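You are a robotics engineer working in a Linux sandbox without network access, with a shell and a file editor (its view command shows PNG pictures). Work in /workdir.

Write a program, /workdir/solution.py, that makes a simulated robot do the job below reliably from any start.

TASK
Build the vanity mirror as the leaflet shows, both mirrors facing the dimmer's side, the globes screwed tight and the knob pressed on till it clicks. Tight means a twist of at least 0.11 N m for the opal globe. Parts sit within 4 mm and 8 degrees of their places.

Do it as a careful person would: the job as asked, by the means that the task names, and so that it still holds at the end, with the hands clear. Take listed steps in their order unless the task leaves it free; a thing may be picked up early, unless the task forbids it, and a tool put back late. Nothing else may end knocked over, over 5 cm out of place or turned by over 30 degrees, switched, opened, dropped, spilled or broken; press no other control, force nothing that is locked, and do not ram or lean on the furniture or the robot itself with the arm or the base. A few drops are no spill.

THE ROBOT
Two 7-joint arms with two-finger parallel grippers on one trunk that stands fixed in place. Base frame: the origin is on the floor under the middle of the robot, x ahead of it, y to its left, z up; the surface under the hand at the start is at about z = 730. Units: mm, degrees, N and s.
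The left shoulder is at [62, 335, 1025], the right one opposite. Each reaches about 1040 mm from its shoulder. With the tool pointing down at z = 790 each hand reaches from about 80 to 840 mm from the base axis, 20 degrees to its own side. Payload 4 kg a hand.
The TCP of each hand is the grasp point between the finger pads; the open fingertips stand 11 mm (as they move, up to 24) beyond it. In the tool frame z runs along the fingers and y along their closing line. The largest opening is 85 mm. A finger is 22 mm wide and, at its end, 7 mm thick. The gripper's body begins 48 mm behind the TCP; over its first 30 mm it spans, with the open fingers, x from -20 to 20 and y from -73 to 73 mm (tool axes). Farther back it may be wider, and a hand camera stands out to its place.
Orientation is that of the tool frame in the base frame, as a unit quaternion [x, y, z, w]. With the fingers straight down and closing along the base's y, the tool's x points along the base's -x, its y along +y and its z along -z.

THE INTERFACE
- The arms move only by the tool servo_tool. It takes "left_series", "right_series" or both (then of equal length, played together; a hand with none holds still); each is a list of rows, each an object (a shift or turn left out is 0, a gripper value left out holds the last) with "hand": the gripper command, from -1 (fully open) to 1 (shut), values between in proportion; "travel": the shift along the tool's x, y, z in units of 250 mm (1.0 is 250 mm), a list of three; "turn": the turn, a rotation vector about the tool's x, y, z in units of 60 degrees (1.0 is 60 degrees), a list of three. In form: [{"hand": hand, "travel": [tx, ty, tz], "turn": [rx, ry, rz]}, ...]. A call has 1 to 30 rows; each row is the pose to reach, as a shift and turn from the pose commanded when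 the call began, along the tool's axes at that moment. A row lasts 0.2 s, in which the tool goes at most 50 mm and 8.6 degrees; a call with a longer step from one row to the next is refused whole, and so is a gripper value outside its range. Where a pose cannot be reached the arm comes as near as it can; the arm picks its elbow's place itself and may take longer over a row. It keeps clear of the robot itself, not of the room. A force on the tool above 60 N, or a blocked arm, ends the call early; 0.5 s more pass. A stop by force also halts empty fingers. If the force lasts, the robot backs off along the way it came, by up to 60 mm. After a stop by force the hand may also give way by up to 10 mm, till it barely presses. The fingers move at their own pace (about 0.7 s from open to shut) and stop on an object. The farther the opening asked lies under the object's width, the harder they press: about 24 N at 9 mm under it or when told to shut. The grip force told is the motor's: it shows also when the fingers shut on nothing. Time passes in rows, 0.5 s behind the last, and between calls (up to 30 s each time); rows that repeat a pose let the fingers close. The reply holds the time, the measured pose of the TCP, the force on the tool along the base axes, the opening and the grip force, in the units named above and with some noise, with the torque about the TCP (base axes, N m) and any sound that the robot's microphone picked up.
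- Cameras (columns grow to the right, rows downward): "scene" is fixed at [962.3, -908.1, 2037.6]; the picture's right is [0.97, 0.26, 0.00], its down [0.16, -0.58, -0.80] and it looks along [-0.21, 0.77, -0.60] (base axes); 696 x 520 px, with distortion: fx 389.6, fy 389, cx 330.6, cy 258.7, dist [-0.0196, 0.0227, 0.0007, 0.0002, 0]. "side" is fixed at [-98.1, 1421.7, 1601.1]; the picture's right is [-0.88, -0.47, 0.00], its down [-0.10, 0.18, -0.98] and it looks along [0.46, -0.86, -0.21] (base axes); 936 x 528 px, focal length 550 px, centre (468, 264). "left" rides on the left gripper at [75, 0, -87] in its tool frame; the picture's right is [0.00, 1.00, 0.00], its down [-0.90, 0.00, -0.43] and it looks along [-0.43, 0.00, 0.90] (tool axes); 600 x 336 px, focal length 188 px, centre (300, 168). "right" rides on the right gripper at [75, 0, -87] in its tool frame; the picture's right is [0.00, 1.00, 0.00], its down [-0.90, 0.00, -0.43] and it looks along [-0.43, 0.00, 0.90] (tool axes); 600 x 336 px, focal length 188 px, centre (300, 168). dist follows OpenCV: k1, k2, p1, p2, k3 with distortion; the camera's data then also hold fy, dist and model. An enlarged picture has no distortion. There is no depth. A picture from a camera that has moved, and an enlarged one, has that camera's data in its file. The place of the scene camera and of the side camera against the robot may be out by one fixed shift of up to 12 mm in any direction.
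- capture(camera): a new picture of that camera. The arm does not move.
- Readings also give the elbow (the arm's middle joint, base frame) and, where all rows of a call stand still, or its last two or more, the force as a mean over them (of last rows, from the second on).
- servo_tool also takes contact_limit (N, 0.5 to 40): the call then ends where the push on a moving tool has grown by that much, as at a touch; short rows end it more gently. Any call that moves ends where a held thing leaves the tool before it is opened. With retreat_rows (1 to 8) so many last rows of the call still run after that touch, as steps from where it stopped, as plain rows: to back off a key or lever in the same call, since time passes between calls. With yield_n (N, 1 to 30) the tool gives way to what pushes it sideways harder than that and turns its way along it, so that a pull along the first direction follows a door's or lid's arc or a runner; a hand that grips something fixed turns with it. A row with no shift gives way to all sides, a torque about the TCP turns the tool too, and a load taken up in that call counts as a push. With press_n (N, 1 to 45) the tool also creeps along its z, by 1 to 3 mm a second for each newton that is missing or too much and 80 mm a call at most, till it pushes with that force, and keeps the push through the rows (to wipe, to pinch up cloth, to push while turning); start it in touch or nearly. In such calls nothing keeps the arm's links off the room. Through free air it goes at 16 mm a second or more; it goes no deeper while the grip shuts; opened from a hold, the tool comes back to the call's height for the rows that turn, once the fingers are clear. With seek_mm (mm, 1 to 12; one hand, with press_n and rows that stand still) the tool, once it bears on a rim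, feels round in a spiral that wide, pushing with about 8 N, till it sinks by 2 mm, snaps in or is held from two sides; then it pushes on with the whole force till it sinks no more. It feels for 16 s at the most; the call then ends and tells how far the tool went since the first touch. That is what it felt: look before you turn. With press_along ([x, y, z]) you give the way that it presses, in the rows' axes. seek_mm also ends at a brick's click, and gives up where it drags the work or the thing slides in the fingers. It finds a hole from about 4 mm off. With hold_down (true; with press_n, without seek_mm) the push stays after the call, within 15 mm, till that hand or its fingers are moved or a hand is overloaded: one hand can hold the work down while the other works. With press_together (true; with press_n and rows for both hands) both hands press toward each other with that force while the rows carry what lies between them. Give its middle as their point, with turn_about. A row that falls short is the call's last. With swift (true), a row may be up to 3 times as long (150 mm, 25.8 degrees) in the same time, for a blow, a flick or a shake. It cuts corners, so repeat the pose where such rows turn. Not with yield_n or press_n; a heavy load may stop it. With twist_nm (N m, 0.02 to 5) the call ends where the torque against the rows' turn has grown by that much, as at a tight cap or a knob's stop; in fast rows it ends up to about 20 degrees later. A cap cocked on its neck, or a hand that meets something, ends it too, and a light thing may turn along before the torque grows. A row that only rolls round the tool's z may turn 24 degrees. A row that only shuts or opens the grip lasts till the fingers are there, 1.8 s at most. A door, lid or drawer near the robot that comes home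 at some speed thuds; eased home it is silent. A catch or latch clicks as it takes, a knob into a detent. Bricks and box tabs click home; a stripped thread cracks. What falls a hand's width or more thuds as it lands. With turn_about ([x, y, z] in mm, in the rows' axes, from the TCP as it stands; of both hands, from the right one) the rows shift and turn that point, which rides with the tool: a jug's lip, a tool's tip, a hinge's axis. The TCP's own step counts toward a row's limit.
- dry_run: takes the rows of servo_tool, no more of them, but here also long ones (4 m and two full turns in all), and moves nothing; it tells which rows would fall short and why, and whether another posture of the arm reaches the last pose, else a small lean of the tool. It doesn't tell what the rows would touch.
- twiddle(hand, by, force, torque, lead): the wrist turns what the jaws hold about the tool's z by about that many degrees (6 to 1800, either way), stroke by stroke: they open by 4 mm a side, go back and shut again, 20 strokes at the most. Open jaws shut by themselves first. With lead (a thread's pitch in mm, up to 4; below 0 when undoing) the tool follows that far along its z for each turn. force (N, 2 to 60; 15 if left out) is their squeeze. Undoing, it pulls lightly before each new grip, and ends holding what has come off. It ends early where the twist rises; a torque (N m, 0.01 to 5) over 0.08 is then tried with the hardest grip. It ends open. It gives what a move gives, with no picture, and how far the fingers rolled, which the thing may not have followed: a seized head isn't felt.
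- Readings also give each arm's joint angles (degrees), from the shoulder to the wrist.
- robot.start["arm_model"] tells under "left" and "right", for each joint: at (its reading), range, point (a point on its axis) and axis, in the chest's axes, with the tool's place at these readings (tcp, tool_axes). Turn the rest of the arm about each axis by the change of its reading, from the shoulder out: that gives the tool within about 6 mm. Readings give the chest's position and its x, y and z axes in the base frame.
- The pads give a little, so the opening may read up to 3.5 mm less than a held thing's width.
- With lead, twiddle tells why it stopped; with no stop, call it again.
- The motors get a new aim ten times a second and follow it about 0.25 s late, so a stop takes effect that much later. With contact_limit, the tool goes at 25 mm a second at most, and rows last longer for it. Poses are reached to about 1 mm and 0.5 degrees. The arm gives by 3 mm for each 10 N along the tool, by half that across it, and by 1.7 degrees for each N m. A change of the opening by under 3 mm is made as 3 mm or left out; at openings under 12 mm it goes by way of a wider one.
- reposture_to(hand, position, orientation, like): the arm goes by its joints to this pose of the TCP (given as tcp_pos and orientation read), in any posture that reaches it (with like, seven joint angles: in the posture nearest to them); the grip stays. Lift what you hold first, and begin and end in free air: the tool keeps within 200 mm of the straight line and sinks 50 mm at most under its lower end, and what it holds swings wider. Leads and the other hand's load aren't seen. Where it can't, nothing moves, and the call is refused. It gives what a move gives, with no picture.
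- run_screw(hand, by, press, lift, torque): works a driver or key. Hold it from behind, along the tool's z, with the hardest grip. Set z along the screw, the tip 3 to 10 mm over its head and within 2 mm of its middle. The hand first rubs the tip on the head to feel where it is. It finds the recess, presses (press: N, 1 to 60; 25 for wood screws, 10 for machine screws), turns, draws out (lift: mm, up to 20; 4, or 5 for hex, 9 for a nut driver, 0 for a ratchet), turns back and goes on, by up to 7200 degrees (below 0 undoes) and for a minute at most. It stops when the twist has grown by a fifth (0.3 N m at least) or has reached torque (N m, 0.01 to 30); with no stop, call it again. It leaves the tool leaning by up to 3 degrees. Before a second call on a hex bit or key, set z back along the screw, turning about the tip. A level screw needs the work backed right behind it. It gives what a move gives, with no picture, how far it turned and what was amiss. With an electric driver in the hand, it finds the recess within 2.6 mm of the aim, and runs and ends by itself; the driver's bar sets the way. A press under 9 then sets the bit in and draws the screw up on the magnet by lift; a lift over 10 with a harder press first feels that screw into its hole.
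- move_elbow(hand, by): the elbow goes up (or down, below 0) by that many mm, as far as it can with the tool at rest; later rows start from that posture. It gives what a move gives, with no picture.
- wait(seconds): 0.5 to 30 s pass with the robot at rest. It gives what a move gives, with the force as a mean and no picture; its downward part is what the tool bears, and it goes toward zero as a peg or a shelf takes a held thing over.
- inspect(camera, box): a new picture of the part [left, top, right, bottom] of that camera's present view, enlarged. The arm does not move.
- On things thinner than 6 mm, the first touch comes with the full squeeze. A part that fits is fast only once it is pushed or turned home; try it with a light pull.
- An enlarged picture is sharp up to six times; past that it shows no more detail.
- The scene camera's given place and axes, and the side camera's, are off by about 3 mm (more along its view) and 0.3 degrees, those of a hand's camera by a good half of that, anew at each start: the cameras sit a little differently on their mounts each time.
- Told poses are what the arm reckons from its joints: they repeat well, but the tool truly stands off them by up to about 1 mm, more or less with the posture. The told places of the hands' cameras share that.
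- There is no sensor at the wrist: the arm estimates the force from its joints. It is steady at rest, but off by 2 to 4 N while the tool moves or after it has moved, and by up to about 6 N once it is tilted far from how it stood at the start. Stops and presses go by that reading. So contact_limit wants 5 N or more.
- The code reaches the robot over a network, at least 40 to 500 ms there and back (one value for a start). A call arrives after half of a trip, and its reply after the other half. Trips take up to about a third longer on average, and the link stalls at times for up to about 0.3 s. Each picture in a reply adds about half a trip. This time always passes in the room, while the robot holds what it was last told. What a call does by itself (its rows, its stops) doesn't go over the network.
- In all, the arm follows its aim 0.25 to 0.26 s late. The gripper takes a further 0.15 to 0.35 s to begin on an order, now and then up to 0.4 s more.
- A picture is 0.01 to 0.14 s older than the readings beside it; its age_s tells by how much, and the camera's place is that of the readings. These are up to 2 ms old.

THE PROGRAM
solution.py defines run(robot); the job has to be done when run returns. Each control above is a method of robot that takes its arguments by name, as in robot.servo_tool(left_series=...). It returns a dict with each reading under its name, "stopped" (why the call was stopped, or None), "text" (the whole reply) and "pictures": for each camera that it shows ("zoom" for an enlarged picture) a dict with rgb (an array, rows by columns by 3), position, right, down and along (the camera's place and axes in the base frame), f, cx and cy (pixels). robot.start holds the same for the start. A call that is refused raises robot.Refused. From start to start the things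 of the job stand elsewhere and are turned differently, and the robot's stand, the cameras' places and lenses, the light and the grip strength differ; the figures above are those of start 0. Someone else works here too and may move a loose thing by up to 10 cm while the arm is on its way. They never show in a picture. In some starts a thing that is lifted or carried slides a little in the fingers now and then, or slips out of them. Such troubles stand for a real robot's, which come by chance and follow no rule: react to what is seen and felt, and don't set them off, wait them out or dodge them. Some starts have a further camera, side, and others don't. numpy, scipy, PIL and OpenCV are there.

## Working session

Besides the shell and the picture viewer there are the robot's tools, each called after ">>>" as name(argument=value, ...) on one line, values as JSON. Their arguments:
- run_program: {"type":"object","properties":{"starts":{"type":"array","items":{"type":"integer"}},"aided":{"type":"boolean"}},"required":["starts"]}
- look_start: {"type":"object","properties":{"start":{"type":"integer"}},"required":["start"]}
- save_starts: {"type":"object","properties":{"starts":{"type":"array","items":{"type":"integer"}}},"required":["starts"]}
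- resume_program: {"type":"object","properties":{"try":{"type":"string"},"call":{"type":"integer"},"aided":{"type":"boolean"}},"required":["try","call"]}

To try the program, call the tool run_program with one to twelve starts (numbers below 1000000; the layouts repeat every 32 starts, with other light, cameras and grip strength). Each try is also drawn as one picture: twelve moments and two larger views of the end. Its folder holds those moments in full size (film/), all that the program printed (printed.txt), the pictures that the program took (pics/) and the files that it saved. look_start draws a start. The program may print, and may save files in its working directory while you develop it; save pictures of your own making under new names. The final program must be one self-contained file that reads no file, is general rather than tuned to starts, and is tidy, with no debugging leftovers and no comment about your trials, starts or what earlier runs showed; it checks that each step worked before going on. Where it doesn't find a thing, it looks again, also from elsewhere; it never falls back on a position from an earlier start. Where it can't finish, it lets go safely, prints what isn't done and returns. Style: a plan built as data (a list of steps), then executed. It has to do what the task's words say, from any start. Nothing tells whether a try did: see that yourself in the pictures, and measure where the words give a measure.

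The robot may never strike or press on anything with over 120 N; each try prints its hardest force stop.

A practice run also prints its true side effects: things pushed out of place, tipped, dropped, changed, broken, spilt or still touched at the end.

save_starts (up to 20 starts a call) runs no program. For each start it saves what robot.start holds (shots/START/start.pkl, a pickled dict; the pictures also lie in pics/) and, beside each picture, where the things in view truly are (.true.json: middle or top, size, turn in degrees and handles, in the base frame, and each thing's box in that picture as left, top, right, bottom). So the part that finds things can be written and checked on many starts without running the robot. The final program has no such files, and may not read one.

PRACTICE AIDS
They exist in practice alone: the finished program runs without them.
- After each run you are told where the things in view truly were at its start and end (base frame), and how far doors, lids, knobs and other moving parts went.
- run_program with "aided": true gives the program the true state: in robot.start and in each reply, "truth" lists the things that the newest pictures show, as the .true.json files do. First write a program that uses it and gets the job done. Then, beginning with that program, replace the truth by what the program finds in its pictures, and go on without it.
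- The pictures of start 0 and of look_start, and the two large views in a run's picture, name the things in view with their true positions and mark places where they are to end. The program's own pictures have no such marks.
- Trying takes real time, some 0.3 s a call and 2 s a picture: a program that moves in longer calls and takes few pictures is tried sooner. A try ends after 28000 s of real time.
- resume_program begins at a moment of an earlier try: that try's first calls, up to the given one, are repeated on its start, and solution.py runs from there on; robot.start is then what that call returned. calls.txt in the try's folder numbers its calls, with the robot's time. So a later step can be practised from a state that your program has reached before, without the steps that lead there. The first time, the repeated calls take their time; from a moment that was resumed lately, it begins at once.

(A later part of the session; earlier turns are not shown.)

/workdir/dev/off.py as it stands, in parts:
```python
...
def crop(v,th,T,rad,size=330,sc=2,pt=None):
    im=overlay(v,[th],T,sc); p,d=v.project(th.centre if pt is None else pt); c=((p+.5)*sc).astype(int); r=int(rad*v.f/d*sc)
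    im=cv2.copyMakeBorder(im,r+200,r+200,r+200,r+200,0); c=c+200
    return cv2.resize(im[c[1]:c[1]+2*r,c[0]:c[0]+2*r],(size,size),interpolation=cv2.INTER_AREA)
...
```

>>> run_program(starts=[22,23,24,25,26,27,28,29], aided=false)

```text
start 22: the program ran to its end; ended at 1312 s after 576 calls; force stops 0; side effects: none; picture: runs/039_start22/film.png
truly, at the start (base frame, mm): vanity mirror base middle [413.0, 31.0, 756.0], turned -91.0 degrees; grooved post middle [307.0, 298.0, 822.0], turned -91.0 degrees; grooved post middle [306.0, 228.0, 822.0], turned 179.0 degrees; mirror panel middle [462.0, 311.0, 804.0], turned -91.0 degrees; light bar middle [544.0, -343.0, 752.0], turned -136.0 degrees; round magnifier middle [223.0, -87.0, 777.0], turned -148.0 degrees; opal globe middle [370.0, -157.0, 750.0], turned -87.0 degrees; opal globe middle [317.0, -88.0, 750.0], turned 20.0 degrees; opal globe middle [476.0, -148.0, 750.0], turned -107.0 degrees; opal globe middle [273.0, -359.0, 750.0], turned 94.0 degrees; dimmer knob middle [208.0, -181.0, 743.0], turned -49.0 degrees; vanity mirror leaflet middle [685.0, 31.0, 863.0], turned -88.0 degrees; oak globe rest middle [407.0, -259.0, 745.0], turned -91.0 degrees; purple work mat middle [388.0, 32.0, 733.0], turned -91.0 degrees; oak magnifier rest middle [297.0, -287.0, 747.0], turned -91.0 degrees; oak mirror rest middle [462.0, 311.0, 747.0], turned -91.0 degrees
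truly, at the end (base frame, mm): vanity mirror base middle [413.0, 31.0, 756.0], turned -91.0 degrees; grooved post middle [433.0, -69.0, 825.0], turned 89.0 degrees; grooved post middle [436.0, 131.0, 825.0], turned -91.0 degrees; mirror panel middle [434.0, 32.0, 829.0], turned -91.0 degrees; light bar middle [435.0, 32.0, 910.0], turned 89.0 degrees; round magnifier middle [383.0, 87.0, 791.0], turned -90.0 degrees; opal globe middle [433.0, -73.0, 941.0], turned 162.0 degrees; opal globe middle [436.0, 137.0, 941.0], turned -114.0 degrees; opal globe middle [435.0, 67.0, 941.0], turned -81.0 degrees; opal globe middle [434.0, -3.0, 941.0], turned 173.0 degrees; dimmer knob middle [382.0, -23.0, 775.0], turned 164.0 degrees
The vanity mirror is built.

start 23: the program ran to its end; ended at 1650 s after 664 calls; force stops 0; side effects: none; picture: runs/039_start23/film.png
truly, at the start (base frame, mm): vanity mirror base middle [464.0, 39.0, 756.0], turned 16.0 degrees; grooved post middle [355.0, 361.0, 822.0], turned -91.0 degrees; grooved post middle [354.0, 291.0, 822.0], turned 179.0 degrees; mirror panel middle [511.0, 374.0, 804.0], turned -91.0 degrees; light bar middle [553.0, -197.0, 752.0], turned -91.0 degrees; round magnifier middle [359.0, -176.0, 777.0], turned 37.0 degrees; opal globe middle [410.0, -184.0, 750.0], turned 135.0 degrees; opal globe middle [279.0, -53.0, 750.0], turned 44.0 degrees; opal globe middle [349.0, -310.0, 750.0], turned 59.0 degrees; opal globe middle [679.0, -162.0, 744.0], turned 0.0 degrees; dimmer knob middle [296.0, -139.0, 745.0], turned 13.0 degrees; purple work mat middle [437.0, 95.0, 733.0], turned -91.0 degrees; oak magnifier rest middle [347.0, -224.0, 747.0], turned -91.0 degrees; oak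 globe rest middle [458.0, -196.0, 745.0], turned -91.0 degrees; oak post rest middle [355.0, 326.0, 748.0], turned -91.0 degrees; oak mirror rest middle [511.0, 374.0, 747.0], turned -91.0 degrees
truly, at the end (base frame, mm): vanity mirror base middle [464.0, 40.0, 756.0], turned 16.0 degrees; grooved post middle [555.0, 88.0, 825.0], turned -164.0 degrees; grooved post middle [362.0, 34.0, 825.0], turned 16.0 degrees; mirror panel middle [459.0, 61.0, 829.0], turned 16.0 degrees; light bar middle [459.0, 61.0, 910.0], turned 16.0 degrees; round magnifier middle [420.0, -4.0, 791.0], turned 15.0 degrees; opal globe middle [560.0, 90.0, 941.0], turned 99.0 degrees; opal globe middle [426.0, 51.0, 941.0], turned 173.0 degrees; opal globe middle [493.0, 71.0, 941.0], turned 111.0 degrees; opal globe middle [358.0, 32.0, 941.0], turned -37.0 degrees; dimmer knob middle [525.0, 26.0, 775.0], turned -121.0 degrees; oak post rest middle [355.0, 326.0, 748.0], turned -91.0 degrees
The vanity mirror is built.

start 24: the program ran to its end; ended at 1444 s after 578 calls; force stops 0; side effects: none; picture: runs/039_start24/film.png
truly, at the start (base frame, mm): vanity mirror base middle [538.0, 190.0, 756.0], turned 149.0 degrees; grooved post middle [510.0, 445.0, 822.0], turned -90.0 degrees; grooved post middle [510.0, 375.0, 822.0], turned 180.0 degrees; mirror panel middle [665.0, 460.0, 804.0], turned -90.0 degrees; light bar middle [715.0, -110.0, 752.0], turned -90.0 degrees; round magnifier middle [793.0, -121.0, 771.0], turned -24.0 degrees; opal globe middle [719.0, 77.0, 750.0], turned 67.0 degrees; opal globe middle [576.0, -59.0, 750.0], turned -99.0 degrees; opal globe middle [522.0, -208.0, 750.0], turned -45.0 degrees; opal globe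 middle [755.0, -295.0, 744.0], turned 151.0 degrees; dimmer knob middle [412.0, -149.0, 739.0], turned -64.0 degrees; purple work mat middle [595.0, 180.0, 733.0], turned -90.0 degrees; oak magnifier rest middle [510.0, -140.0, 747.0], turned -90.0 degrees; oak post rest middle [510.0, 410.0, 748.0], turned -90.0 degrees; oak globe rest middle [620.0, -110.0, 745.0], turned -90.0 degrees; oak mirror rest middle [665.0, 460.0, 747.0], turned -90.0 degrees
truly, at the end (base frame, mm): vanity mirror base middle [538.0, 190.0, 756.0], turned 149.0 degrees; grooved post middle [441.0, 222.0, 825.0], turned -30.0 degrees; grooved post middle [613.0, 120.0, 825.0], turned 149.0 degrees; mirror panel middle [526.0, 172.0, 829.0], turned 150.0 degrees; light bar middle [527.0, 172.0, 910.0], turned 150.0 degrees; round magnifier middle [601.0, 188.0, 791.0], turned 150.0 degrees; opal globe middle [436.0, 225.0, 941.0], turned -147.0 degrees; opal globe middle [557.0, 154.0, 941.0], turned -87.0 degrees; opal globe middle [496.0, 189.0, 941.0], turned -145.0 degrees; opal globe middle [617.0, 118.0, 941.0], turned -66.0 degrees; dimmer knob middle [506.0, 244.0, 775.0], turned 175.0 degrees; oak post rest middle [510.0, 410.0, 748.0], turned -90.0 degrees
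The vanity mirror is built.

start 25: the program ran to its end; ended at 1354 s after 590 calls; force stops 0; side effects: none; picture: runs/039_start25/film.png
truly, at the start (base frame, mm): vanity mirror base middle [511.0, 3.0, 756.0], turned 137.0 degrees; grooved post middle [448.0, 278.0, 822.0], turned -89.0 degrees; grooved post middle [449.0, 208.0, 822.0], turned -179.0 degrees; mirror panel middle [603.0, 295.0, 804.0], turned -89.0 degrees; light bar middle [660.0, -274.0, 752.0], turned -89.0 degrees; round magnifier middle [471.0, -215.0, 777.0], turned 75.0 degrees; opal globe middle [339.0, -235.0, 744.0], turned 157.0 degrees; opal globe middle [600.0, -308.0, 750.0], turned 112.0 degrees; opal globe middle [491.0, -395.0, 750.0], turned 24.0 degrees; opal globe middle [717.0, -347.0, 748.0], turned 46.0 degrees; dimmer knob middle [394.0, -358.0, 745.0], turned 74.0 degrees; purple work mat middle [536.0, 14.0, 733.0], turned -89.0 degrees; oak magnifier rest middle [455.0, -307.0, 747.0], turned -89.0 degrees; oak globe rest middle [565.0, -275.0, 745.0], turned -89.0 degrees; oak post rest middle [449.0, 243.0, 748.0], turned -89.0 degrees; oak mirror rest middle [603.0, 295.0, 747.0], turned -89.0 degrees
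truly, at the end (base frame, mm): vanity mirror base middle [512.0, 3.0, 756.0], turned 137.0 degrees; grooved post middle [423.0, 55.0, 825.0], turned -43.0 degrees; grooved post middle [570.0, -81.0, 825.0], turned 137.0 degrees; mirror panel middle [496.0, -13.0, 829.0], turned 137.0 degrees; light bar middle [497.0, -13.0, 910.0], turned -43.0 degrees; round magnifier middle [572.0, -12.0, 791.0], turned 138.0 degrees; opal globe middle [574.0, -84.0, 941.0], turned 56.0 degrees; opal globe middle [419.0, 58.0, 941.0], turned -141.0 degrees; opal globe middle [471.0, 11.0, 941.0], turned 173.0 degrees; opal globe middle [523.0, -37.0, 941.0], turned 131.0 degrees; dimmer knob middle [492.0, 63.0, 775.0], turned 151.0 degrees
The vanity mirror is built.

start 26: the program ran to its end; ended at 1230 s after 561 calls; force stops 0; side effects: none; picture: runs/039_start26/film.png
truly, at the start (base frame, mm): vanity mirror base middle [456.0, 109.0, 756.0], turned -159.0 degrees; grooved post middle [416.0, 346.0, 822.0], turned -91.0 degrees; grooved post middle [415.0, 276.0, 822.0], turned 179.0 degrees; mirror panel middle [571.0, 359.0, 804.0], turned -91.0 degrees; light bar middle [614.0, -211.0, 752.0], turned -91.0 degrees; round magnifier middle [402.0, -21.0, 777.0], turned 16.0 degrees; opal globe middle [373.0, -312.0, 750.0], turned -169.0 degrees; opal globe middle [461.0, -346.0, 750.0], turned -79.0 degrees; opal globe middle [723.0, -229.0, 744.0], turned -13.0 degrees; opal globe middle [569.0, -282.0, 750.0], turned 38.0 degrees; dimmer knob middle [464.0, -158.0, 745.0], turned 113.0 degrees; purple work mat middle [497.0, 80.0, 733.0], turned -91.0 degrees; vanity mirror leaflet middle [790.0, 130.0, 863.0], turned -90.0 degrees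; oak globe rest middle [519.0, -210.0, 745.0], turned -91.0 degrees; oak post rest middle [415.0, 311.0, 748.0], turned -91.0 degrees; oak magnifier rest middle [408.0, -239.0, 747.0], turned -91.0 degrees
truly, at the end (base frame, mm): vanity mirror base middle [455.0, 109.0, 756.0], turned -159.0 degrees; grooved post middle [556.0, 125.0, 825.0], turned -159.0 degrees; grooved post middle [370.0, 52.0, 825.0], turned 21.0 degrees; mirror panel middle [463.0, 88.0, 829.0], turned -158.0 degrees; light bar middle [463.0, 88.0, 910.0], turned 22.0 degrees; round magnifier middle [495.0, 157.0, 791.0], turned -159.0 degrees; opal globe middle [495.0, 101.0, 941.0], turned -127.0 degrees; opal globe middle [560.0, 127.0, 941.0], turned -66.0 degrees; opal globe middle [430.0, 75.0, 941.0], turned -77.0 degrees; opal globe middle [365.0, 49.0, 941.0], turned 39.0 degrees; dimmer knob middle [393.0, 117.0, 775.0], turned -166.0 degrees
The vanity mirror is built.

start 27: the program ran to its end; ended at 1616 s after 746 calls; force stops 0; side effects: none; picture: runs/039_start27/film.png
truly, at the start (base frame, mm): vanity mirror base middle [380.0, 106.0, 756.0], turned -171.0 degrees; grooved post middle [360.0, 295.0, 822.0], turned -90.0 degrees; grooved post middle [360.0, 225.0, 822.0], turned 180.0 degrees; mirror panel middle [515.0, 310.0, 804.0], turned -90.0 degrees; light bar middle [550.0, -330.0, 752.0], turned -87.0 degrees; round magnifier middle [348.0, -361.0, 777.0], turned 118.0 degrees; opal globe middle [629.0, -231.0, 746.0], turned -172.0 degrees; opal globe middle [299.0, -248.0, 750.0], turned 27.0 degrees; opal globe middle [623.0, -368.0, 748.0], turned -76.0 degrees; opal globe middle [344.0, -102.0, 750.0], turned 166.0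 degrees; dimmer knob middle [269.0, -168.0, 743.0], turned -17.0 degrees; vanity mirror leaflet middle [742.0, 38.0, 863.0], turned -92.0 degrees; oak magnifier rest middle [360.0, -290.0, 747.0], turned -90.0 degrees; oak globe rest middle [470.0, -260.0, 745.0], turned -90.0 degrees; purple work mat middle [445.0, 30.0, 733.0], turned -90.0 degrees; oak mirror rest middle [515.0, 310.0, 747.0], turned -90.0 degrees
truly, at the end (base frame, mm): vanity mirror base middle [380.0, 106.0, 756.0], turned -171.0 degrees; grooved post middle [285.0, 68.0, 825.0], turned 9.0 degrees; grooved post middle [483.0, 100.0, 825.0], turned -171.0 degrees; mirror panel middle [384.0, 84.0, 829.0], turned -170.0 degrees; light bar middle [384.0, 84.0, 910.0], turned 10.0 degrees; round magnifier middle [430.0, 144.0, 791.0], turned -171.0 degrees; opal globe middle [349.0, 78.0, 941.0], turned -85.0 degrees; opal globe middle [418.0, 90.0, 941.0], turned 110.0 degrees; opal globe middle [280.0, 66.0, 941.0], turned -4.0 degrees; opal globe middle [487.0, 102.0, 941.0], turned -171.0 degrees; dimmer knob middle [321.0, 127.0, 775.0], turned 56.0 degrees
stand the second post in the base: the left hand did not get through: stopped in row 6 (left hand): the held thing left the tool; the commanded pose is now the measured one
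stand the second post in the base: no grasp takes the post to its place
stand the second post in the base: the left hand did not get through: stopped in row 5 (left hand): the held thing left the tool; the commanded pose is now the measured one
The vanity mirror is built.

start 28: the program ran to its end; ended at 1416 s after 606 calls; force stops 0; side effects: none; picture: runs/039_start28/film.png
truly, at the start (base frame, mm): vanity mirror base middle [370.0, 59.0, 756.0], turned 23.0 degrees; grooved post middle [306.0, 311.0, 822.0], turned -90.0 degrees; grooved post middle [306.0, 241.0, 822.0], turned -180.0 degrees; mirror panel middle [461.0, 327.0, 804.0], turned -90.0 degrees; light bar middle [489.0, -302.0, 752.0], turned -81.0 degrees; round magnifier middle [556.0, -348.0, 777.0], turned -78.0 degrees; opal globe middle [243.0, -196.0, 750.0], turned -110.0 degrees; opal globe middle [247.0, -76.0, 750.0], turned 107.0 degrees; opal globe middle [454.0, -111.0, 756.0], turned 16.0 degrees; opal globe middle [356.0, -136.0, 750.0], turned -122.0 degrees; dimmer knob middle [345.0, -346.0, 745.0], turned -71.0 degrees; oak globe rest middle [416.0, -243.0, 745.0], turned -90.0 degrees; oak magnifier rest middle [307.0, -274.0, 747.0], turned -90.0 degrees; purple work mat middle [391.0, 46.0, 733.0], turned -90.0 degrees; vanity mirror leaflet middle [685.0, 20.0, 863.0], turned -89.0 degrees; oak post rest middle [306.0, 276.0, 748.0], turned -90.0 degrees
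truly, at the end (base frame, mm): vanity mirror base middle [370.0, 60.0, 756.0], turned 23.0 degrees; grooved post middle [454.0, 118.0, 825.0], turned -157.0 degrees; grooved post middle [269.0, 42.0, 825.0], turned 23.0 degrees; mirror panel middle [363.0, 80.0, 829.0], turned 23.0 degrees; light bar middle [362.0, 80.0, 910.0], turned -157.0 degrees; round magnifier middle [331.0, 11.0, 791.0], turned 22.0 degrees; opal globe middle [330.0, 67.0, 941.0], turned 60.0 degrees; opal globe middle [395.0, 94.0, 941.0], turned 77.0 degrees; opal globe middle [266.0, 39.0, 941.0], turned 155.0 degrees; opal globe middle [459.0, 121.0, 941.0], turned 78.0 degrees; dimmer knob middle [433.0, 53.0, 775.0], turned -169.0 degrees
set globe 1 in its socket: the globe is not seen at its place
The vanity mirror is built.

start 29: the program ran to its end; ended at 1223 s after 544 calls; force stops 0; side effects: none; picture: runs/039_start29/film.png
truly, at the start (base frame, mm): vanity mirror base middle [501.0, 186.0, 756.0], turned 155.0 degrees; grooved post middle [415.0, 407.0, 822.0], turned -91.0 degrees; grooved post middle [415.0, 337.0, 822.0], turned 179.0 degrees; mirror panel middle [571.0, 420.0, 804.0], turned -91.0 degrees; light bar middle [590.0, -211.0, 752.0], turned -97.0 degrees; round magnifier middle [636.0, 27.0, 777.0], turned -61.0 degrees; opal globe middle [567.0, -31.0, 750.0], turned -77.0 degrees; opal globe middle [408.0, 5.0, 750.0], turned -26.0 degrees; opal globe middle [711.0, -252.0, 744.0], turned -49.0 degrees; opal globe middle [340.0, -129.0, 750.0], turned 99.0 degrees; dimmer knob middle [707.0, -178.0, 739.0], turned 28.0 degrees; oak globe rest middle [519.0, -150.0, 745.0], turned -91.0 degrees; oak magnifier rest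 middle [409.0, -178.0, 747.0], turned -91.0 degrees; purple work mat middle [498.0, 141.0, 733.0], turned -91.0 degrees; oak post rest middle [415.0, 372.0, 748.0], turned -91.0 degrees; oak mirror rest middle [571.0, 420.0, 747.0], turned -91.0 degrees
truly, at the end (base frame, mm): vanity mirror base middle [501.0, 186.0, 756.0], turned 155.0 degrees; grooved post middle [583.0, 123.0, 825.0], turned 155.0 degrees; grooved post middle [402.0, 208.0, 825.0], turned -25.0 degrees; mirror panel middle [492.0, 166.0, 829.0], turned 155.0 degrees; light bar middle [492.0, 166.0, 910.0], turned -25.0 degrees; round magnifier middle [564.0, 189.0, 791.0], turned 155.0 degrees; opal globe middle [397.0, 211.0, 941.0], turned -77.0 degrees; opal globe middle [523.0, 151.0, 941.0], turned -167.0 degrees; opal globe middle [587.0, 121.0, 941.0], turned 159.0 degrees; opal globe middle [460.0, 181.0, 941.0], turned -123.0 degrees; dimmer knob middle [464.0, 236.0, 775.0], turned -27.0 degrees; oak post rest middle [415.0, 372.0, 748.0], turned -91.0 degrees
The vanity mirror is built.
```

>>> run_program(starts=[30,31], aided=false)

```text
start 30: the program ran to its end; ended at 1339 s after 643 calls; force stops 0; side effects: none; picture: runs/040_start30/film.png
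truly, at the start (base frame, mm): vanity mirror base middle [421.0, -39.0, 756.0], turned -174.0 degrees; grooved post middle [343.0, 218.0, 822.0], turned -88.0 degrees; grooved post middle [345.0, 148.0, 822.0], turned -178.0 degrees; mirror panel middle [497.0, 238.0, 804.0], turned -88.0 degrees; light bar middle [566.0, -330.0, 752.0], turned -88.0 degrees; round magnifier middle [330.0, -188.0, 777.0], turned 171.0 degrees; opal globe middle [634.0, -263.0, 746.0], turned 65.0 degrees; opal globe middle [410.0, -232.0, 750.0], turned 59.0 degrees; opal globe middle [283.0, -362.0, 750.0], turned -163.0 degrees; opal globe middle [604.0, -149.0, 750.0], turned 45.0 degrees; dimmer knob middle [368.0, -483.0, 745.0], turned -178.0 degrees; purple work mat middle [436.0, -44.0, 733.0], turned -88.0 degrees; oak magnifier rest middle [362.0, -367.0, 747.0], turned -88.0 degrees; oak globe rest middle [471.0, -333.0, 745.0], turned -88.0 degrees; oak post rest middle [344.0, 183.0, 748.0], turned -88.0 degrees
truly, at the end (base frame, mm): vanity mirror base middle [421.0, -39.0, 756.0], turned -174.0 degrees; grooved post middle [324.0, -70.0, 825.0], turned 6.0 degrees; grooved post middle [523.0, -51.0, 825.0], turned -174.0 degrees; mirror panel middle [423.0, -60.0, 829.0], turned -174.0 degrees; light bar middle [424.0, -60.0, 910.0], turned 6.0 degrees; round magnifier middle [473.0, -3.0, 791.0], turned -175.0 degrees; opal globe middle [319.0, -71.0, 941.0], turned 179.0 degrees; opal globe middle [389.0, -64.0, 941.0], turned -81.0 degrees; opal globe middle [528.0, -50.0, 941.0], turned -152.0 degrees; opal globe middle [459.0, -57.0, 941.0], turned -127.0 degrees; dimmer knob middle [363.0, -14.0, 775.0], turned 9.0 degrees; oak magnifier rest middle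 [361.0, -367.0, 747.0], turned -88.0 degrees
The vanity mirror is built.

start 31: the program ran to its end; ended at 1356 s after 606 calls; force stops 0; side effects: none; picture: runs/040_start31/film.png
truly, at the start (base frame, mm): vanity mirror base middle [530.0, 150.0, 756.0], turned -176.0 degrees; grooved post middle [510.0, 345.0, 822.0], turned -90.0 degrees; grooved post middle [510.0, 275.0, 822.0], turned 180.0 degrees; mirror panel middle [665.0, 360.0, 804.0], turned -90.0 degrees; light bar middle [712.0, -185.0, 752.0], turned -98.0 degrees; round magnifier middle [792.0, -261.0, 771.0], turned 80.0 degrees; opal globe middle [440.0, -282.0, 750.0], turned 10.0 degrees; opal globe middle [625.0, -29.0, 750.0], turned -44.0 degrees; opal globe middle [436.0, -183.0, 750.0], turned -44.0 degrees; opal globe middle [521.0, -337.0, 750.0], turned -65.0 degrees; dimmer knob middle [535.0, -161.0, 745.0], turned -126.0 degrees; purple work mat middle [595.0, 80.0, 733.0], turned -90.0 degrees; oak post rest middle [510.0, 310.0, 748.0], turned -90.0 degrees; oak magnifier rest middle [510.0, -240.0, 747.0], turned -90.0 degrees; oak mirror rest middle [665.0, 360.0, 747.0], turned -90.0 degrees; oak globe rest middle [620.0, -210.0, 745.0], turned -90.0 degrees
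truly, at the end (base frame, mm): vanity mirror base middle [530.0, 150.0, 756.0], turned -176.0 degrees; grooved post middle [632.0, 134.0, 825.0], turned -176.0 degrees; grooved post middle [432.0, 122.0, 825.0], turned 4.0 degrees; mirror panel middle [532.0, 128.0, 829.0], turned -176.0 degrees; light bar middle [533.0, 129.0, 910.0], turned 4.0 degrees; round magnifier middle [584.0, 183.0, 791.0], turned -177.0 degrees; opal globe middle [498.0, 126.0, 941.0], turned 162.0 degrees; opal globe middle [567.0, 131.0, 941.0], turned -80.0 degrees; opal globe middle [428.0, 122.0, 941.0], turned -151.0 degrees; opal globe middle [637.0, 135.0, 941.0], turned -110.0 degrees; dimmer knob middle [473.0, 177.0, 775.0], turned 131.0 degrees
The vanity mirror is built.
```

```bash
cd /workdir; ls runs/039_start27; grep -n -i "twiddle" runs/039_start27/calls.txt | cut -c1-300 | head -8; cat runs/039_start27/printed.txt | head
```

```text
calls.txt
film
film.png
pics
printed.txt
solution.py
475:475 857.7 s twiddle
476:476 899.4 s twiddle
523:523 1030.5 s twiddle
524:524 1073.3 s twiddle
576:576 1202.0 s twiddle
577:577 1245.2 s twiddle
631:631 1379.8 s twiddle
632:632 1422.0 s twiddle
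stand the second post in the base: the left hand did not get through: stopped in row 6 (left hand): the held thing left the tool; the commanded pose is now the measured one
stand the second post in the base: no grasp takes the post to its place
stand the second post in the base: the left hand did not get through: stopped in row 5 (left hand): the held thing left the tool; the commanded pose is now the measured one
The vanity mirror is built.
```

```bash
cd /workdir; cmp solution.py runs/039_start22/solution.py && cmp solution.py runs/040_start31/solution.py && echo same file; cp solution.py dev/final_v1.py
cat > dev/endcheck.py <<'E'
import numpy as np
# start: base(x,y,yaw); posts; panel; bar; magnifier; globes; knob  (true end state as told after the runs)
D={
22:((413,31,-91),[(433,-69,89),(436,131,-91)],(434,32,-91),(435,32,89),(383,87,-90),[(433,-73),(436,137),(435,67),(434,-3)],(382,-23)),
23:((464,40,16),[(555,88,-164),(362,34,16)],(459,61,16),(459,61,16),(420,-4,15),[(560,90),(426,51),(493,71),(358,32)],(525,26)),
24:((538,190,149),[(441,222,-30),(613,120,149)],(526,172,150),(527,172,150),(601,188,150),[(436,225),(557,154),(496,189),(617,118)],(506,244)),
25:((512,3,137),[(423,55,-43),(570,-81,137)],(496,-13,137),(497,-13,-43),(572,-12,138),[(574,-84),(419,58),(471,11),(523,-37)],(492,63)),
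26:((455,109,-159),[(556,125,-159),(370,52,21)],(463,88,-158),(463,88,22),(495,157,-159),[(495,101),(560,127),(430,75),(365,49)],(393,117)),
27:((380,106,-171),[(285,68,9),(483,100,-171)],(384,84,-170),(384,84,10),(430,144,-171),[(349,78),(418,90),(280,66),(487,102)],(321,127)),
28:((370,60,23),[(454,118,-157),(269,42,23)],(363,80,23),(362,80,-157),(331,11,22),[(330,67),(395,94),(266,39),(459,121)],(433,53)),
29:((501,186,155),[(583,123,155),(402,208,-25)],(492,166,155),(492,166,-25),(564,189,155),[(397,211),(523,151),(587,121),(460,181)],(464,236)),
30:((421,-39,-174),[(324,-70,6),(523,-51,-174)],(423,-60,-174),(424,-60,6),(473,-3,-175),[(319,-71),(389,-64),(528,-50),(459,-57)],(363,-14)),
31:((530,150,-176),[(632,134,-176),(432,122,4)],(532,128,-176),(533,129,4),(584,183,-177),[(498,126),(567,131),(428,122),(637,135)],(473,177))}
w=lambda a,m=360:abs((a+m/2)%m-m/2)
for s,(b,posts,pan,bar,mag,gl,kn) in D.items():
    c,n=np.cos(np.radians(b[2])),np.sin(np.radians(b[2]))
    L=lambda p:np.array([[c,n],[-n,c]])@(np.array(p[:2])-b[:2])
    P=sorted(posts,key=lambda p:L(p)[0]); G=sorted(gl,key=lambda p:L(p)[0])
    pairs=list(zip(P,[(-100,22),(100,22)]))+[(pan,(0,22)),(bar,(0,22)),(mag,(-55,-30)),(kn,(55,-30))]+list(zip(G,[(x,22) for x in(-105,-35,35,105)]))
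    print(s,'worst mm %.1f'%max(np.linalg.norm(L(p)-q) for p,q in pairs),'worst deg',max(w(P[0][2]-b[2]),w(P[1][2]-b[2]-180),w(pan[2]-b[2]),w(mag[2]-b[2]),w(bar[2]-b[2],180)))
E
python dev/endcheck.py
python - <<'E'
from PIL import Image
import glob
fs=sorted(glob.glob('/workdir/runs/039_*/film.png'))+sorted(glob.glob('/workdir/runs/040_*/film.png'))
M=Image.new('RGB',(1920,1600))
for i,f in enumerate(fs):
    im=Image.open(f); M.paste(im.crop((0,600,640,1000)),((i%3)*640,(i//3)*400))
M.save('/workdir/pics/ends.png')
E
```

```text
same file
22 worst mm 1.7 worst deg 1.0
23 worst mm 1.8 worst deg 1.0
24 worst mm 1.1 worst deg 1.0
25 worst mm 1.3 worst deg 1.0
26 worst mm 1.8 worst deg 1.0
27 worst mm 1.9 worst deg 1.0
28 worst mm 1.6 worst deg 1.0
29 worst mm 1.1 worst deg 0.0
30 worst mm 1.3 worst deg 1.0
31 worst mm 1.8 worst deg 1.0
```

View /workdir/runs/039_start27/film.png

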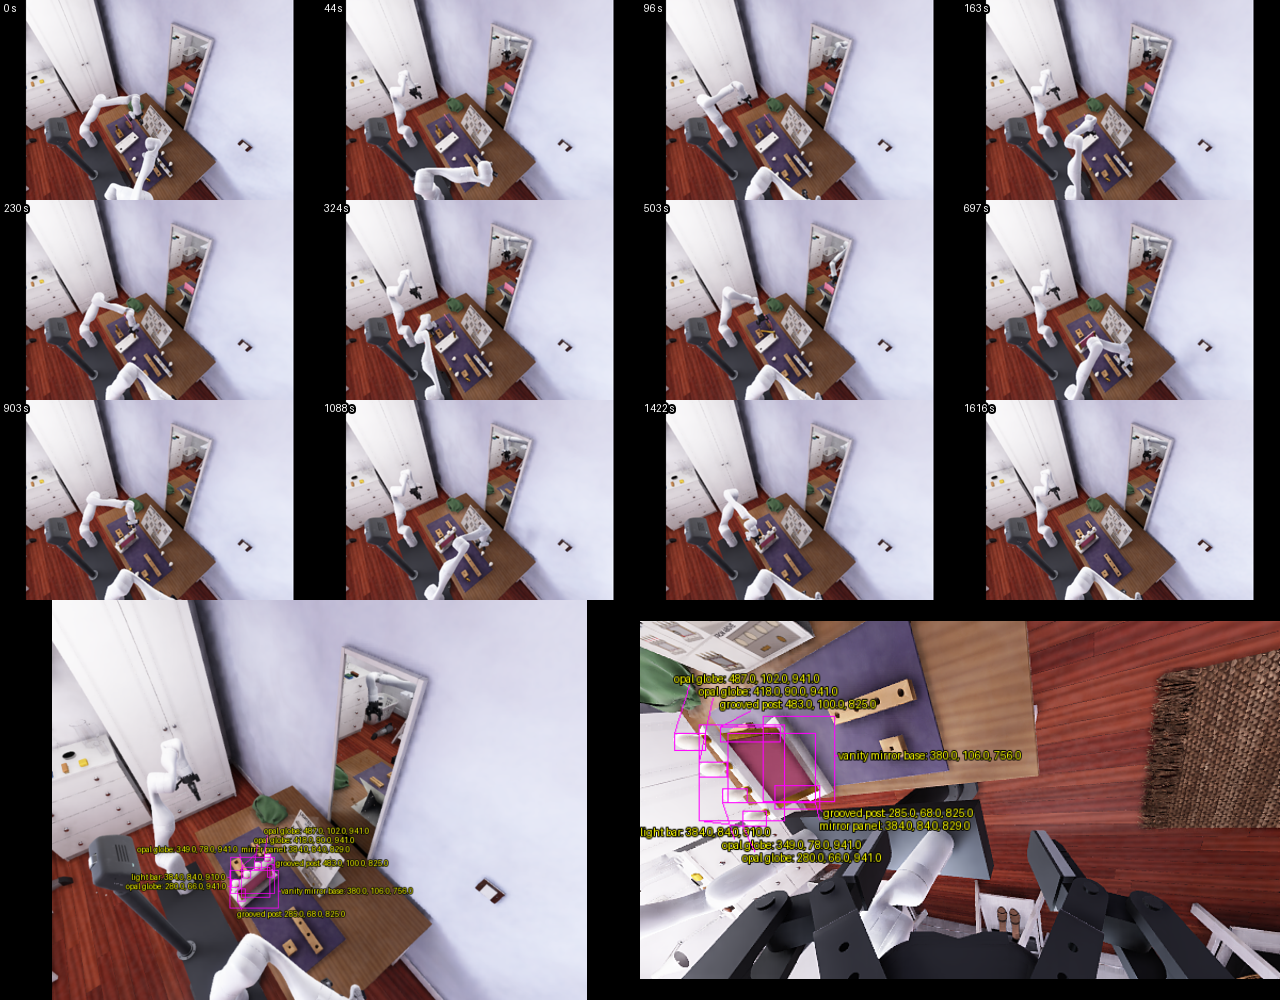

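View /workdir/pics/ends.png

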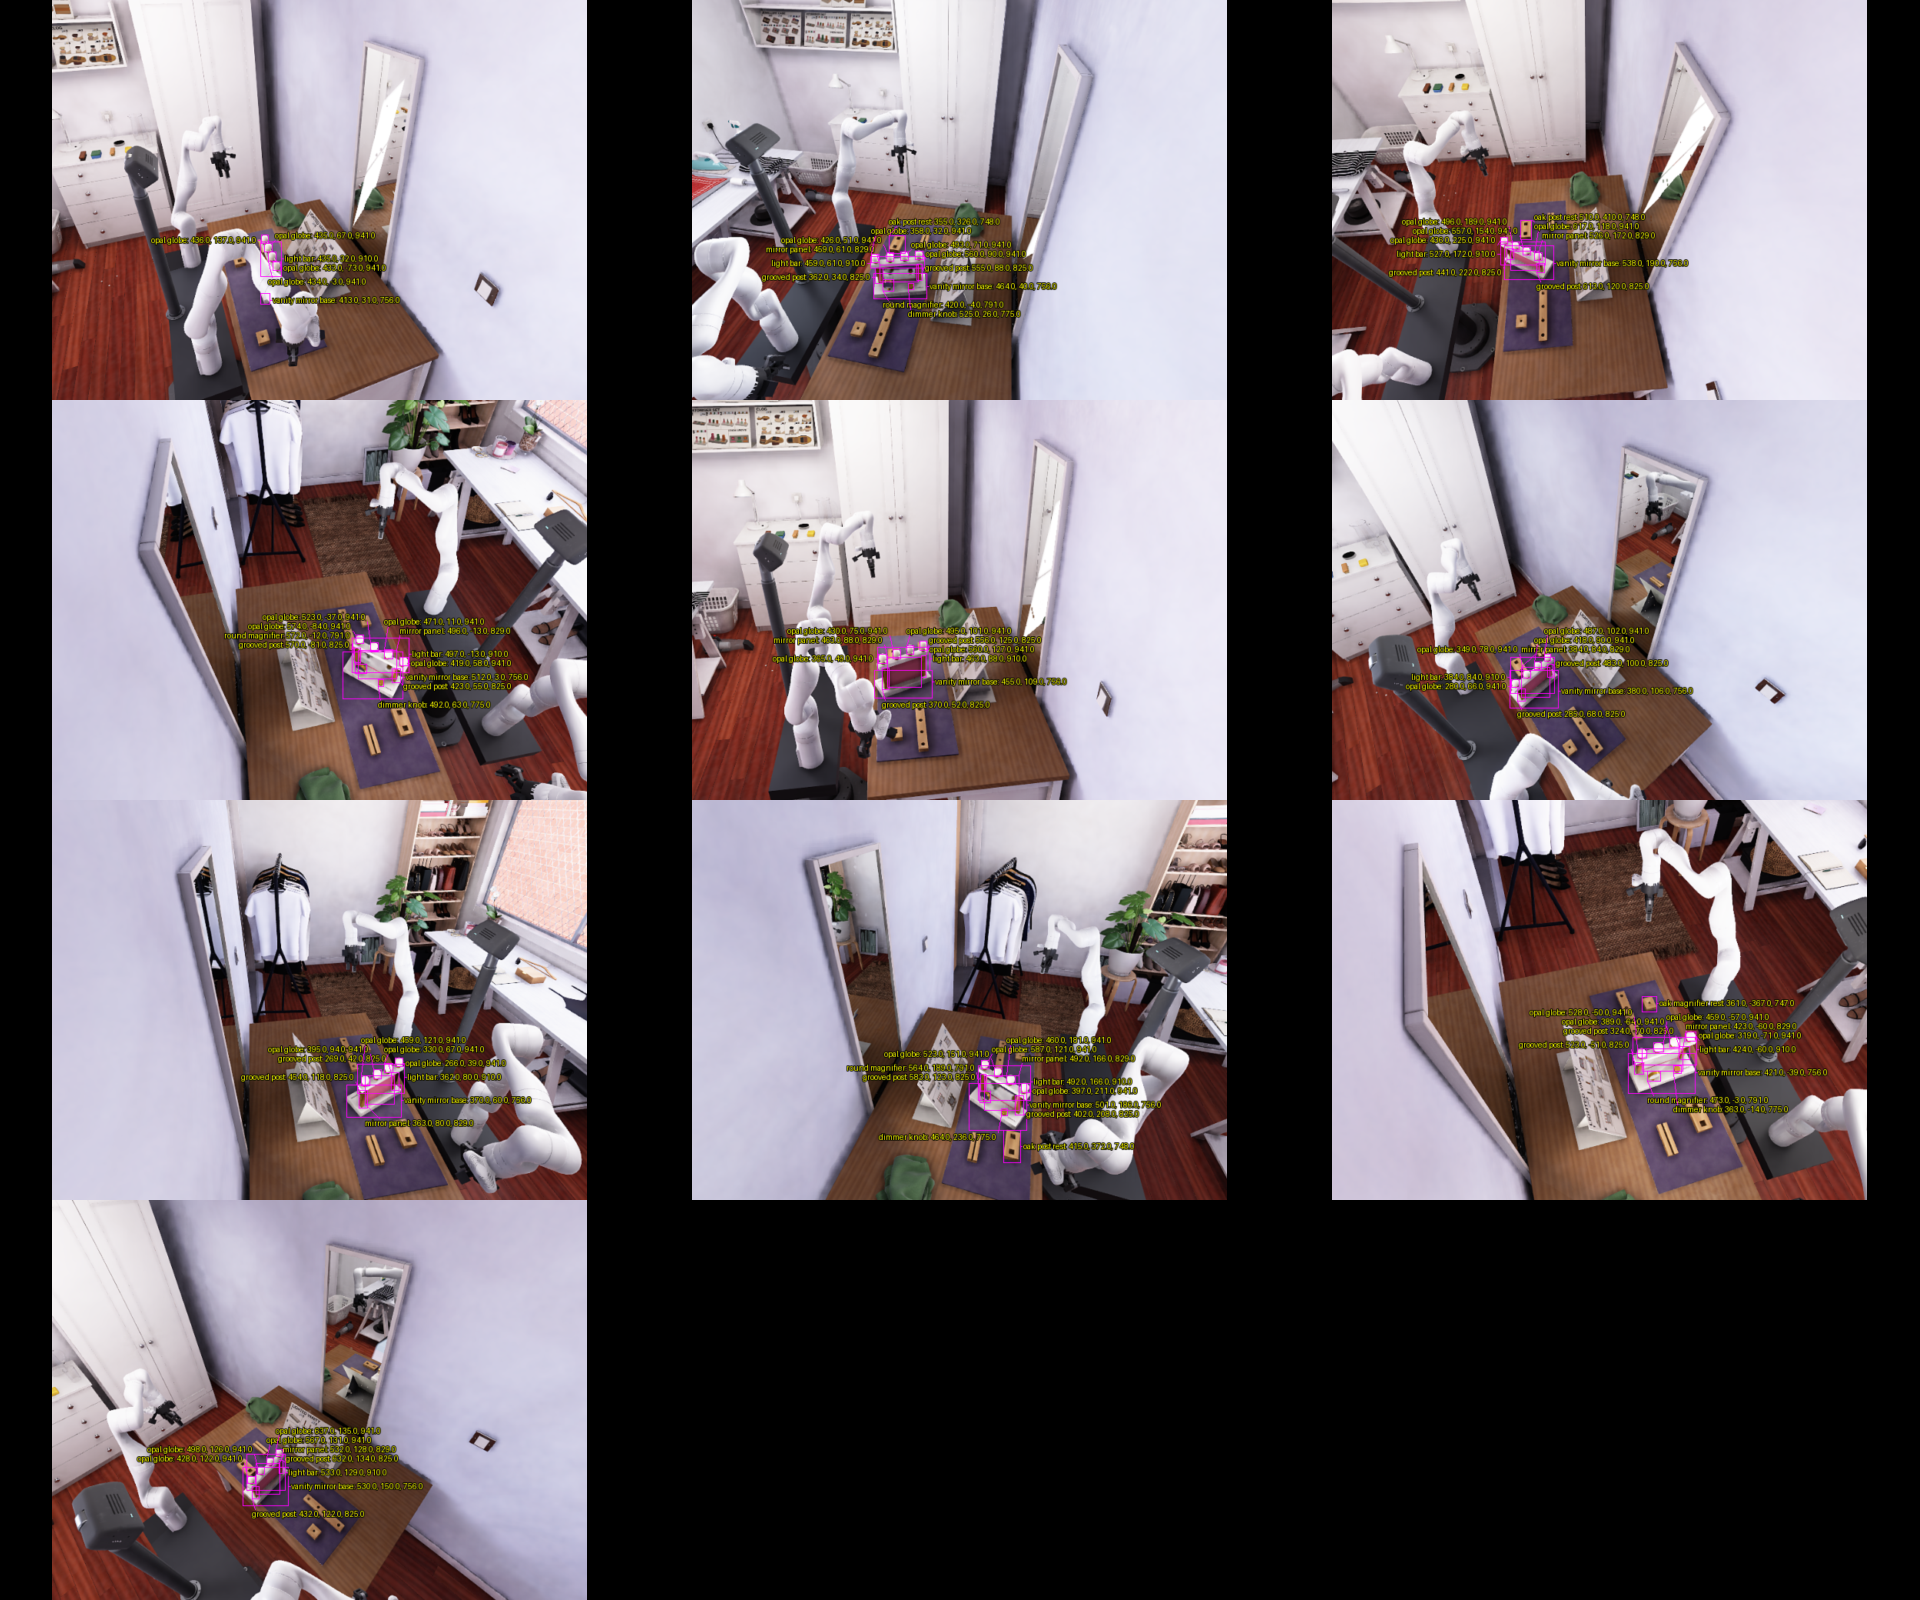

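```bash
cd /workdir; cat dev/picviews.py | head -40; ls runs/039_start27/pics | wc -l; ls runs/039_start27/pics | sed -n '100,110p'; awk '$2>270 && $2<580' runs/039_start27/calls.txt | awk '{printf "%s:%s:%s ", $1,int($2),substr($4,1,3)}'
```

```text
from off import *
def picviews(run,lo,hi):
    arm=FakeArm('left'); V=[]
    for f in sorted(glob.glob(f'/workdir/runs/{run}/pics/*_zoom.png')):
        n=int(f.split('/')[-1].split('_')[0])
        if lo<=n<=hi:
            d=json.load(open(f[:-3]+'json')); d['rgb']=np.array(Image.open(f).convert('RGB'))
            tool=camera_pose(d)@inv(Camera.ON_TOOL)
            v=View(d,arm,[(tool,[block(*b.T)*(1,k,1) for b in hand_boxes(85)[:5] for k in(1,-1)])]); v.n=n; V.append(v)
    return V
612
149_zoom.png
150_zoom.json
150_zoom.png
151_zoom.json
151_zoom.png
154_zoom.json
154_zoom.png
157_zoom.json
157_zoom.png
160_zoom.json
160_zoom.png
147:270:ser 148:270:ins 149:276:ser 150:276:ins 151:278:ser 152:278:ins 153:279:ins 154:280:ins 155:282:ser 156:282:ins 157:283:ser 158:284:ins 159:287:ins 160:287:ins 161:291:ser 162:292:mov 163:295:ser 164:299:ser 165:302:ser 166:304:mov 167:304:ins 168:307:ser 169:310:ser 170:310:ins 171:316:ser 172:318:ser 173:318:ins 174:319:ser 175:322:ser 176:322:ins 177:324:ser 178:326:ser 179:329:ser 180:332:ser 181:332:ins 182:333:ins 183:335:ser 184:337:ser 185:337:ins 186:337:ins 187:339:ser 188:341:ser 189:341:ins 190:341:ins 191:344:ser 192:347:ser 193:350:ser 194:351:ser 195:351:ins 196:354:ser 197:356:ser 198:356:ins 199:361:ser 200:365:ser 201:368:ser 202:369:mov 203:373:ser 204:376:ser 205:376:ins 206:377:ser 207:381:ser 208:381:ins 209:382:ser 210:384:ser 211:387:ser 212:390:ser 213:390:ins 214:391:ins 215:391:ins 216:394:ser 217:395:ser 218:395:ins 219:396:ins 220:396:ins 221:399:ser 222:400:ser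 223:400:ins 224:400:ins 225:401:ins 226:405:ser 227:405:ins 228:405:ins 229:406:ins 230:410:ser 231:412:ser 232:415:ser 233:417:ser 234:417:ins 235:420:ser 236:422:ser 237:422:ins 238:425:ser 239:428:ser 240:428:ins 241:429:ser 242:432:ser 243:432:ins 244:434:ser 245:435:ser 246:437:ser 247:438:ser 248:440:ser 249:440:ins 250:443:ser 251:443:ins 252:447:ser 253:447:ins 254:450:ser 255:451:ins 256:456:ser 257:457:ins 258:459:ser 259:461:mov 260:464:ser 261:464:ins 262:472:ser 263:473:mov 264:473:ins 265:477:ser 266:481:ser 267:481:ins 268:487:ser 269:487:ins 270:490:ser 271:490:ins 272:497:ser 273:497:ins 274:500:ser 275:500:ins 276:502:ins 277:502:ins 278:505:ser 279:505:ins 280:508:ser 281:508:ins 282:514:ser 283:518:ser 284:521:ser 285:525:ser 286:525:ins 287:527:ser 288:530:ser 289:530:ins 290:532:ser 291:534:ser 292:538:ser 293:541:ser 294:543:mov 295:546:ser 296:547:mov 297:547:ins 298:547:ins 299:550:ser 300:551:ser 301:551:ins 302:552:ins 303:554:ser 304:555:ser 305:556:ins 306:556:ins 307:559:ser 308:562:ser 309:565:ser 310:567:ser 311:567:ins 312:569:ser 313:569:ins 314:572:ser 315:575:ser 316:579:ser 
```

```bash
cd /workdir; python - <<'E'
from PIL import Image, ImageDraw
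import glob
ns=[156,159,167,170,173,176,181,185,189,195,198,205,208,213,218,227,234,237,240,243,249,255,264,269,273,275,279,281,286,289]
M=Image.new('RGB',(5*380,6*213))
for i,n in enumerate(ns):
    f=glob.glob(f'runs/039_start27/pics/{n:03d}_zoom.png')
    if f:
        im=Image.open(f[0]).convert('RGB').resize((380,213)); ImageDraw.Draw(im).text((4,4),str(n),fill=(255,255,0)); M.paste(im,((i%5)*380,(i//5)*213))
M.save('pics/m27.png')
E
```

```text
(no output)
```

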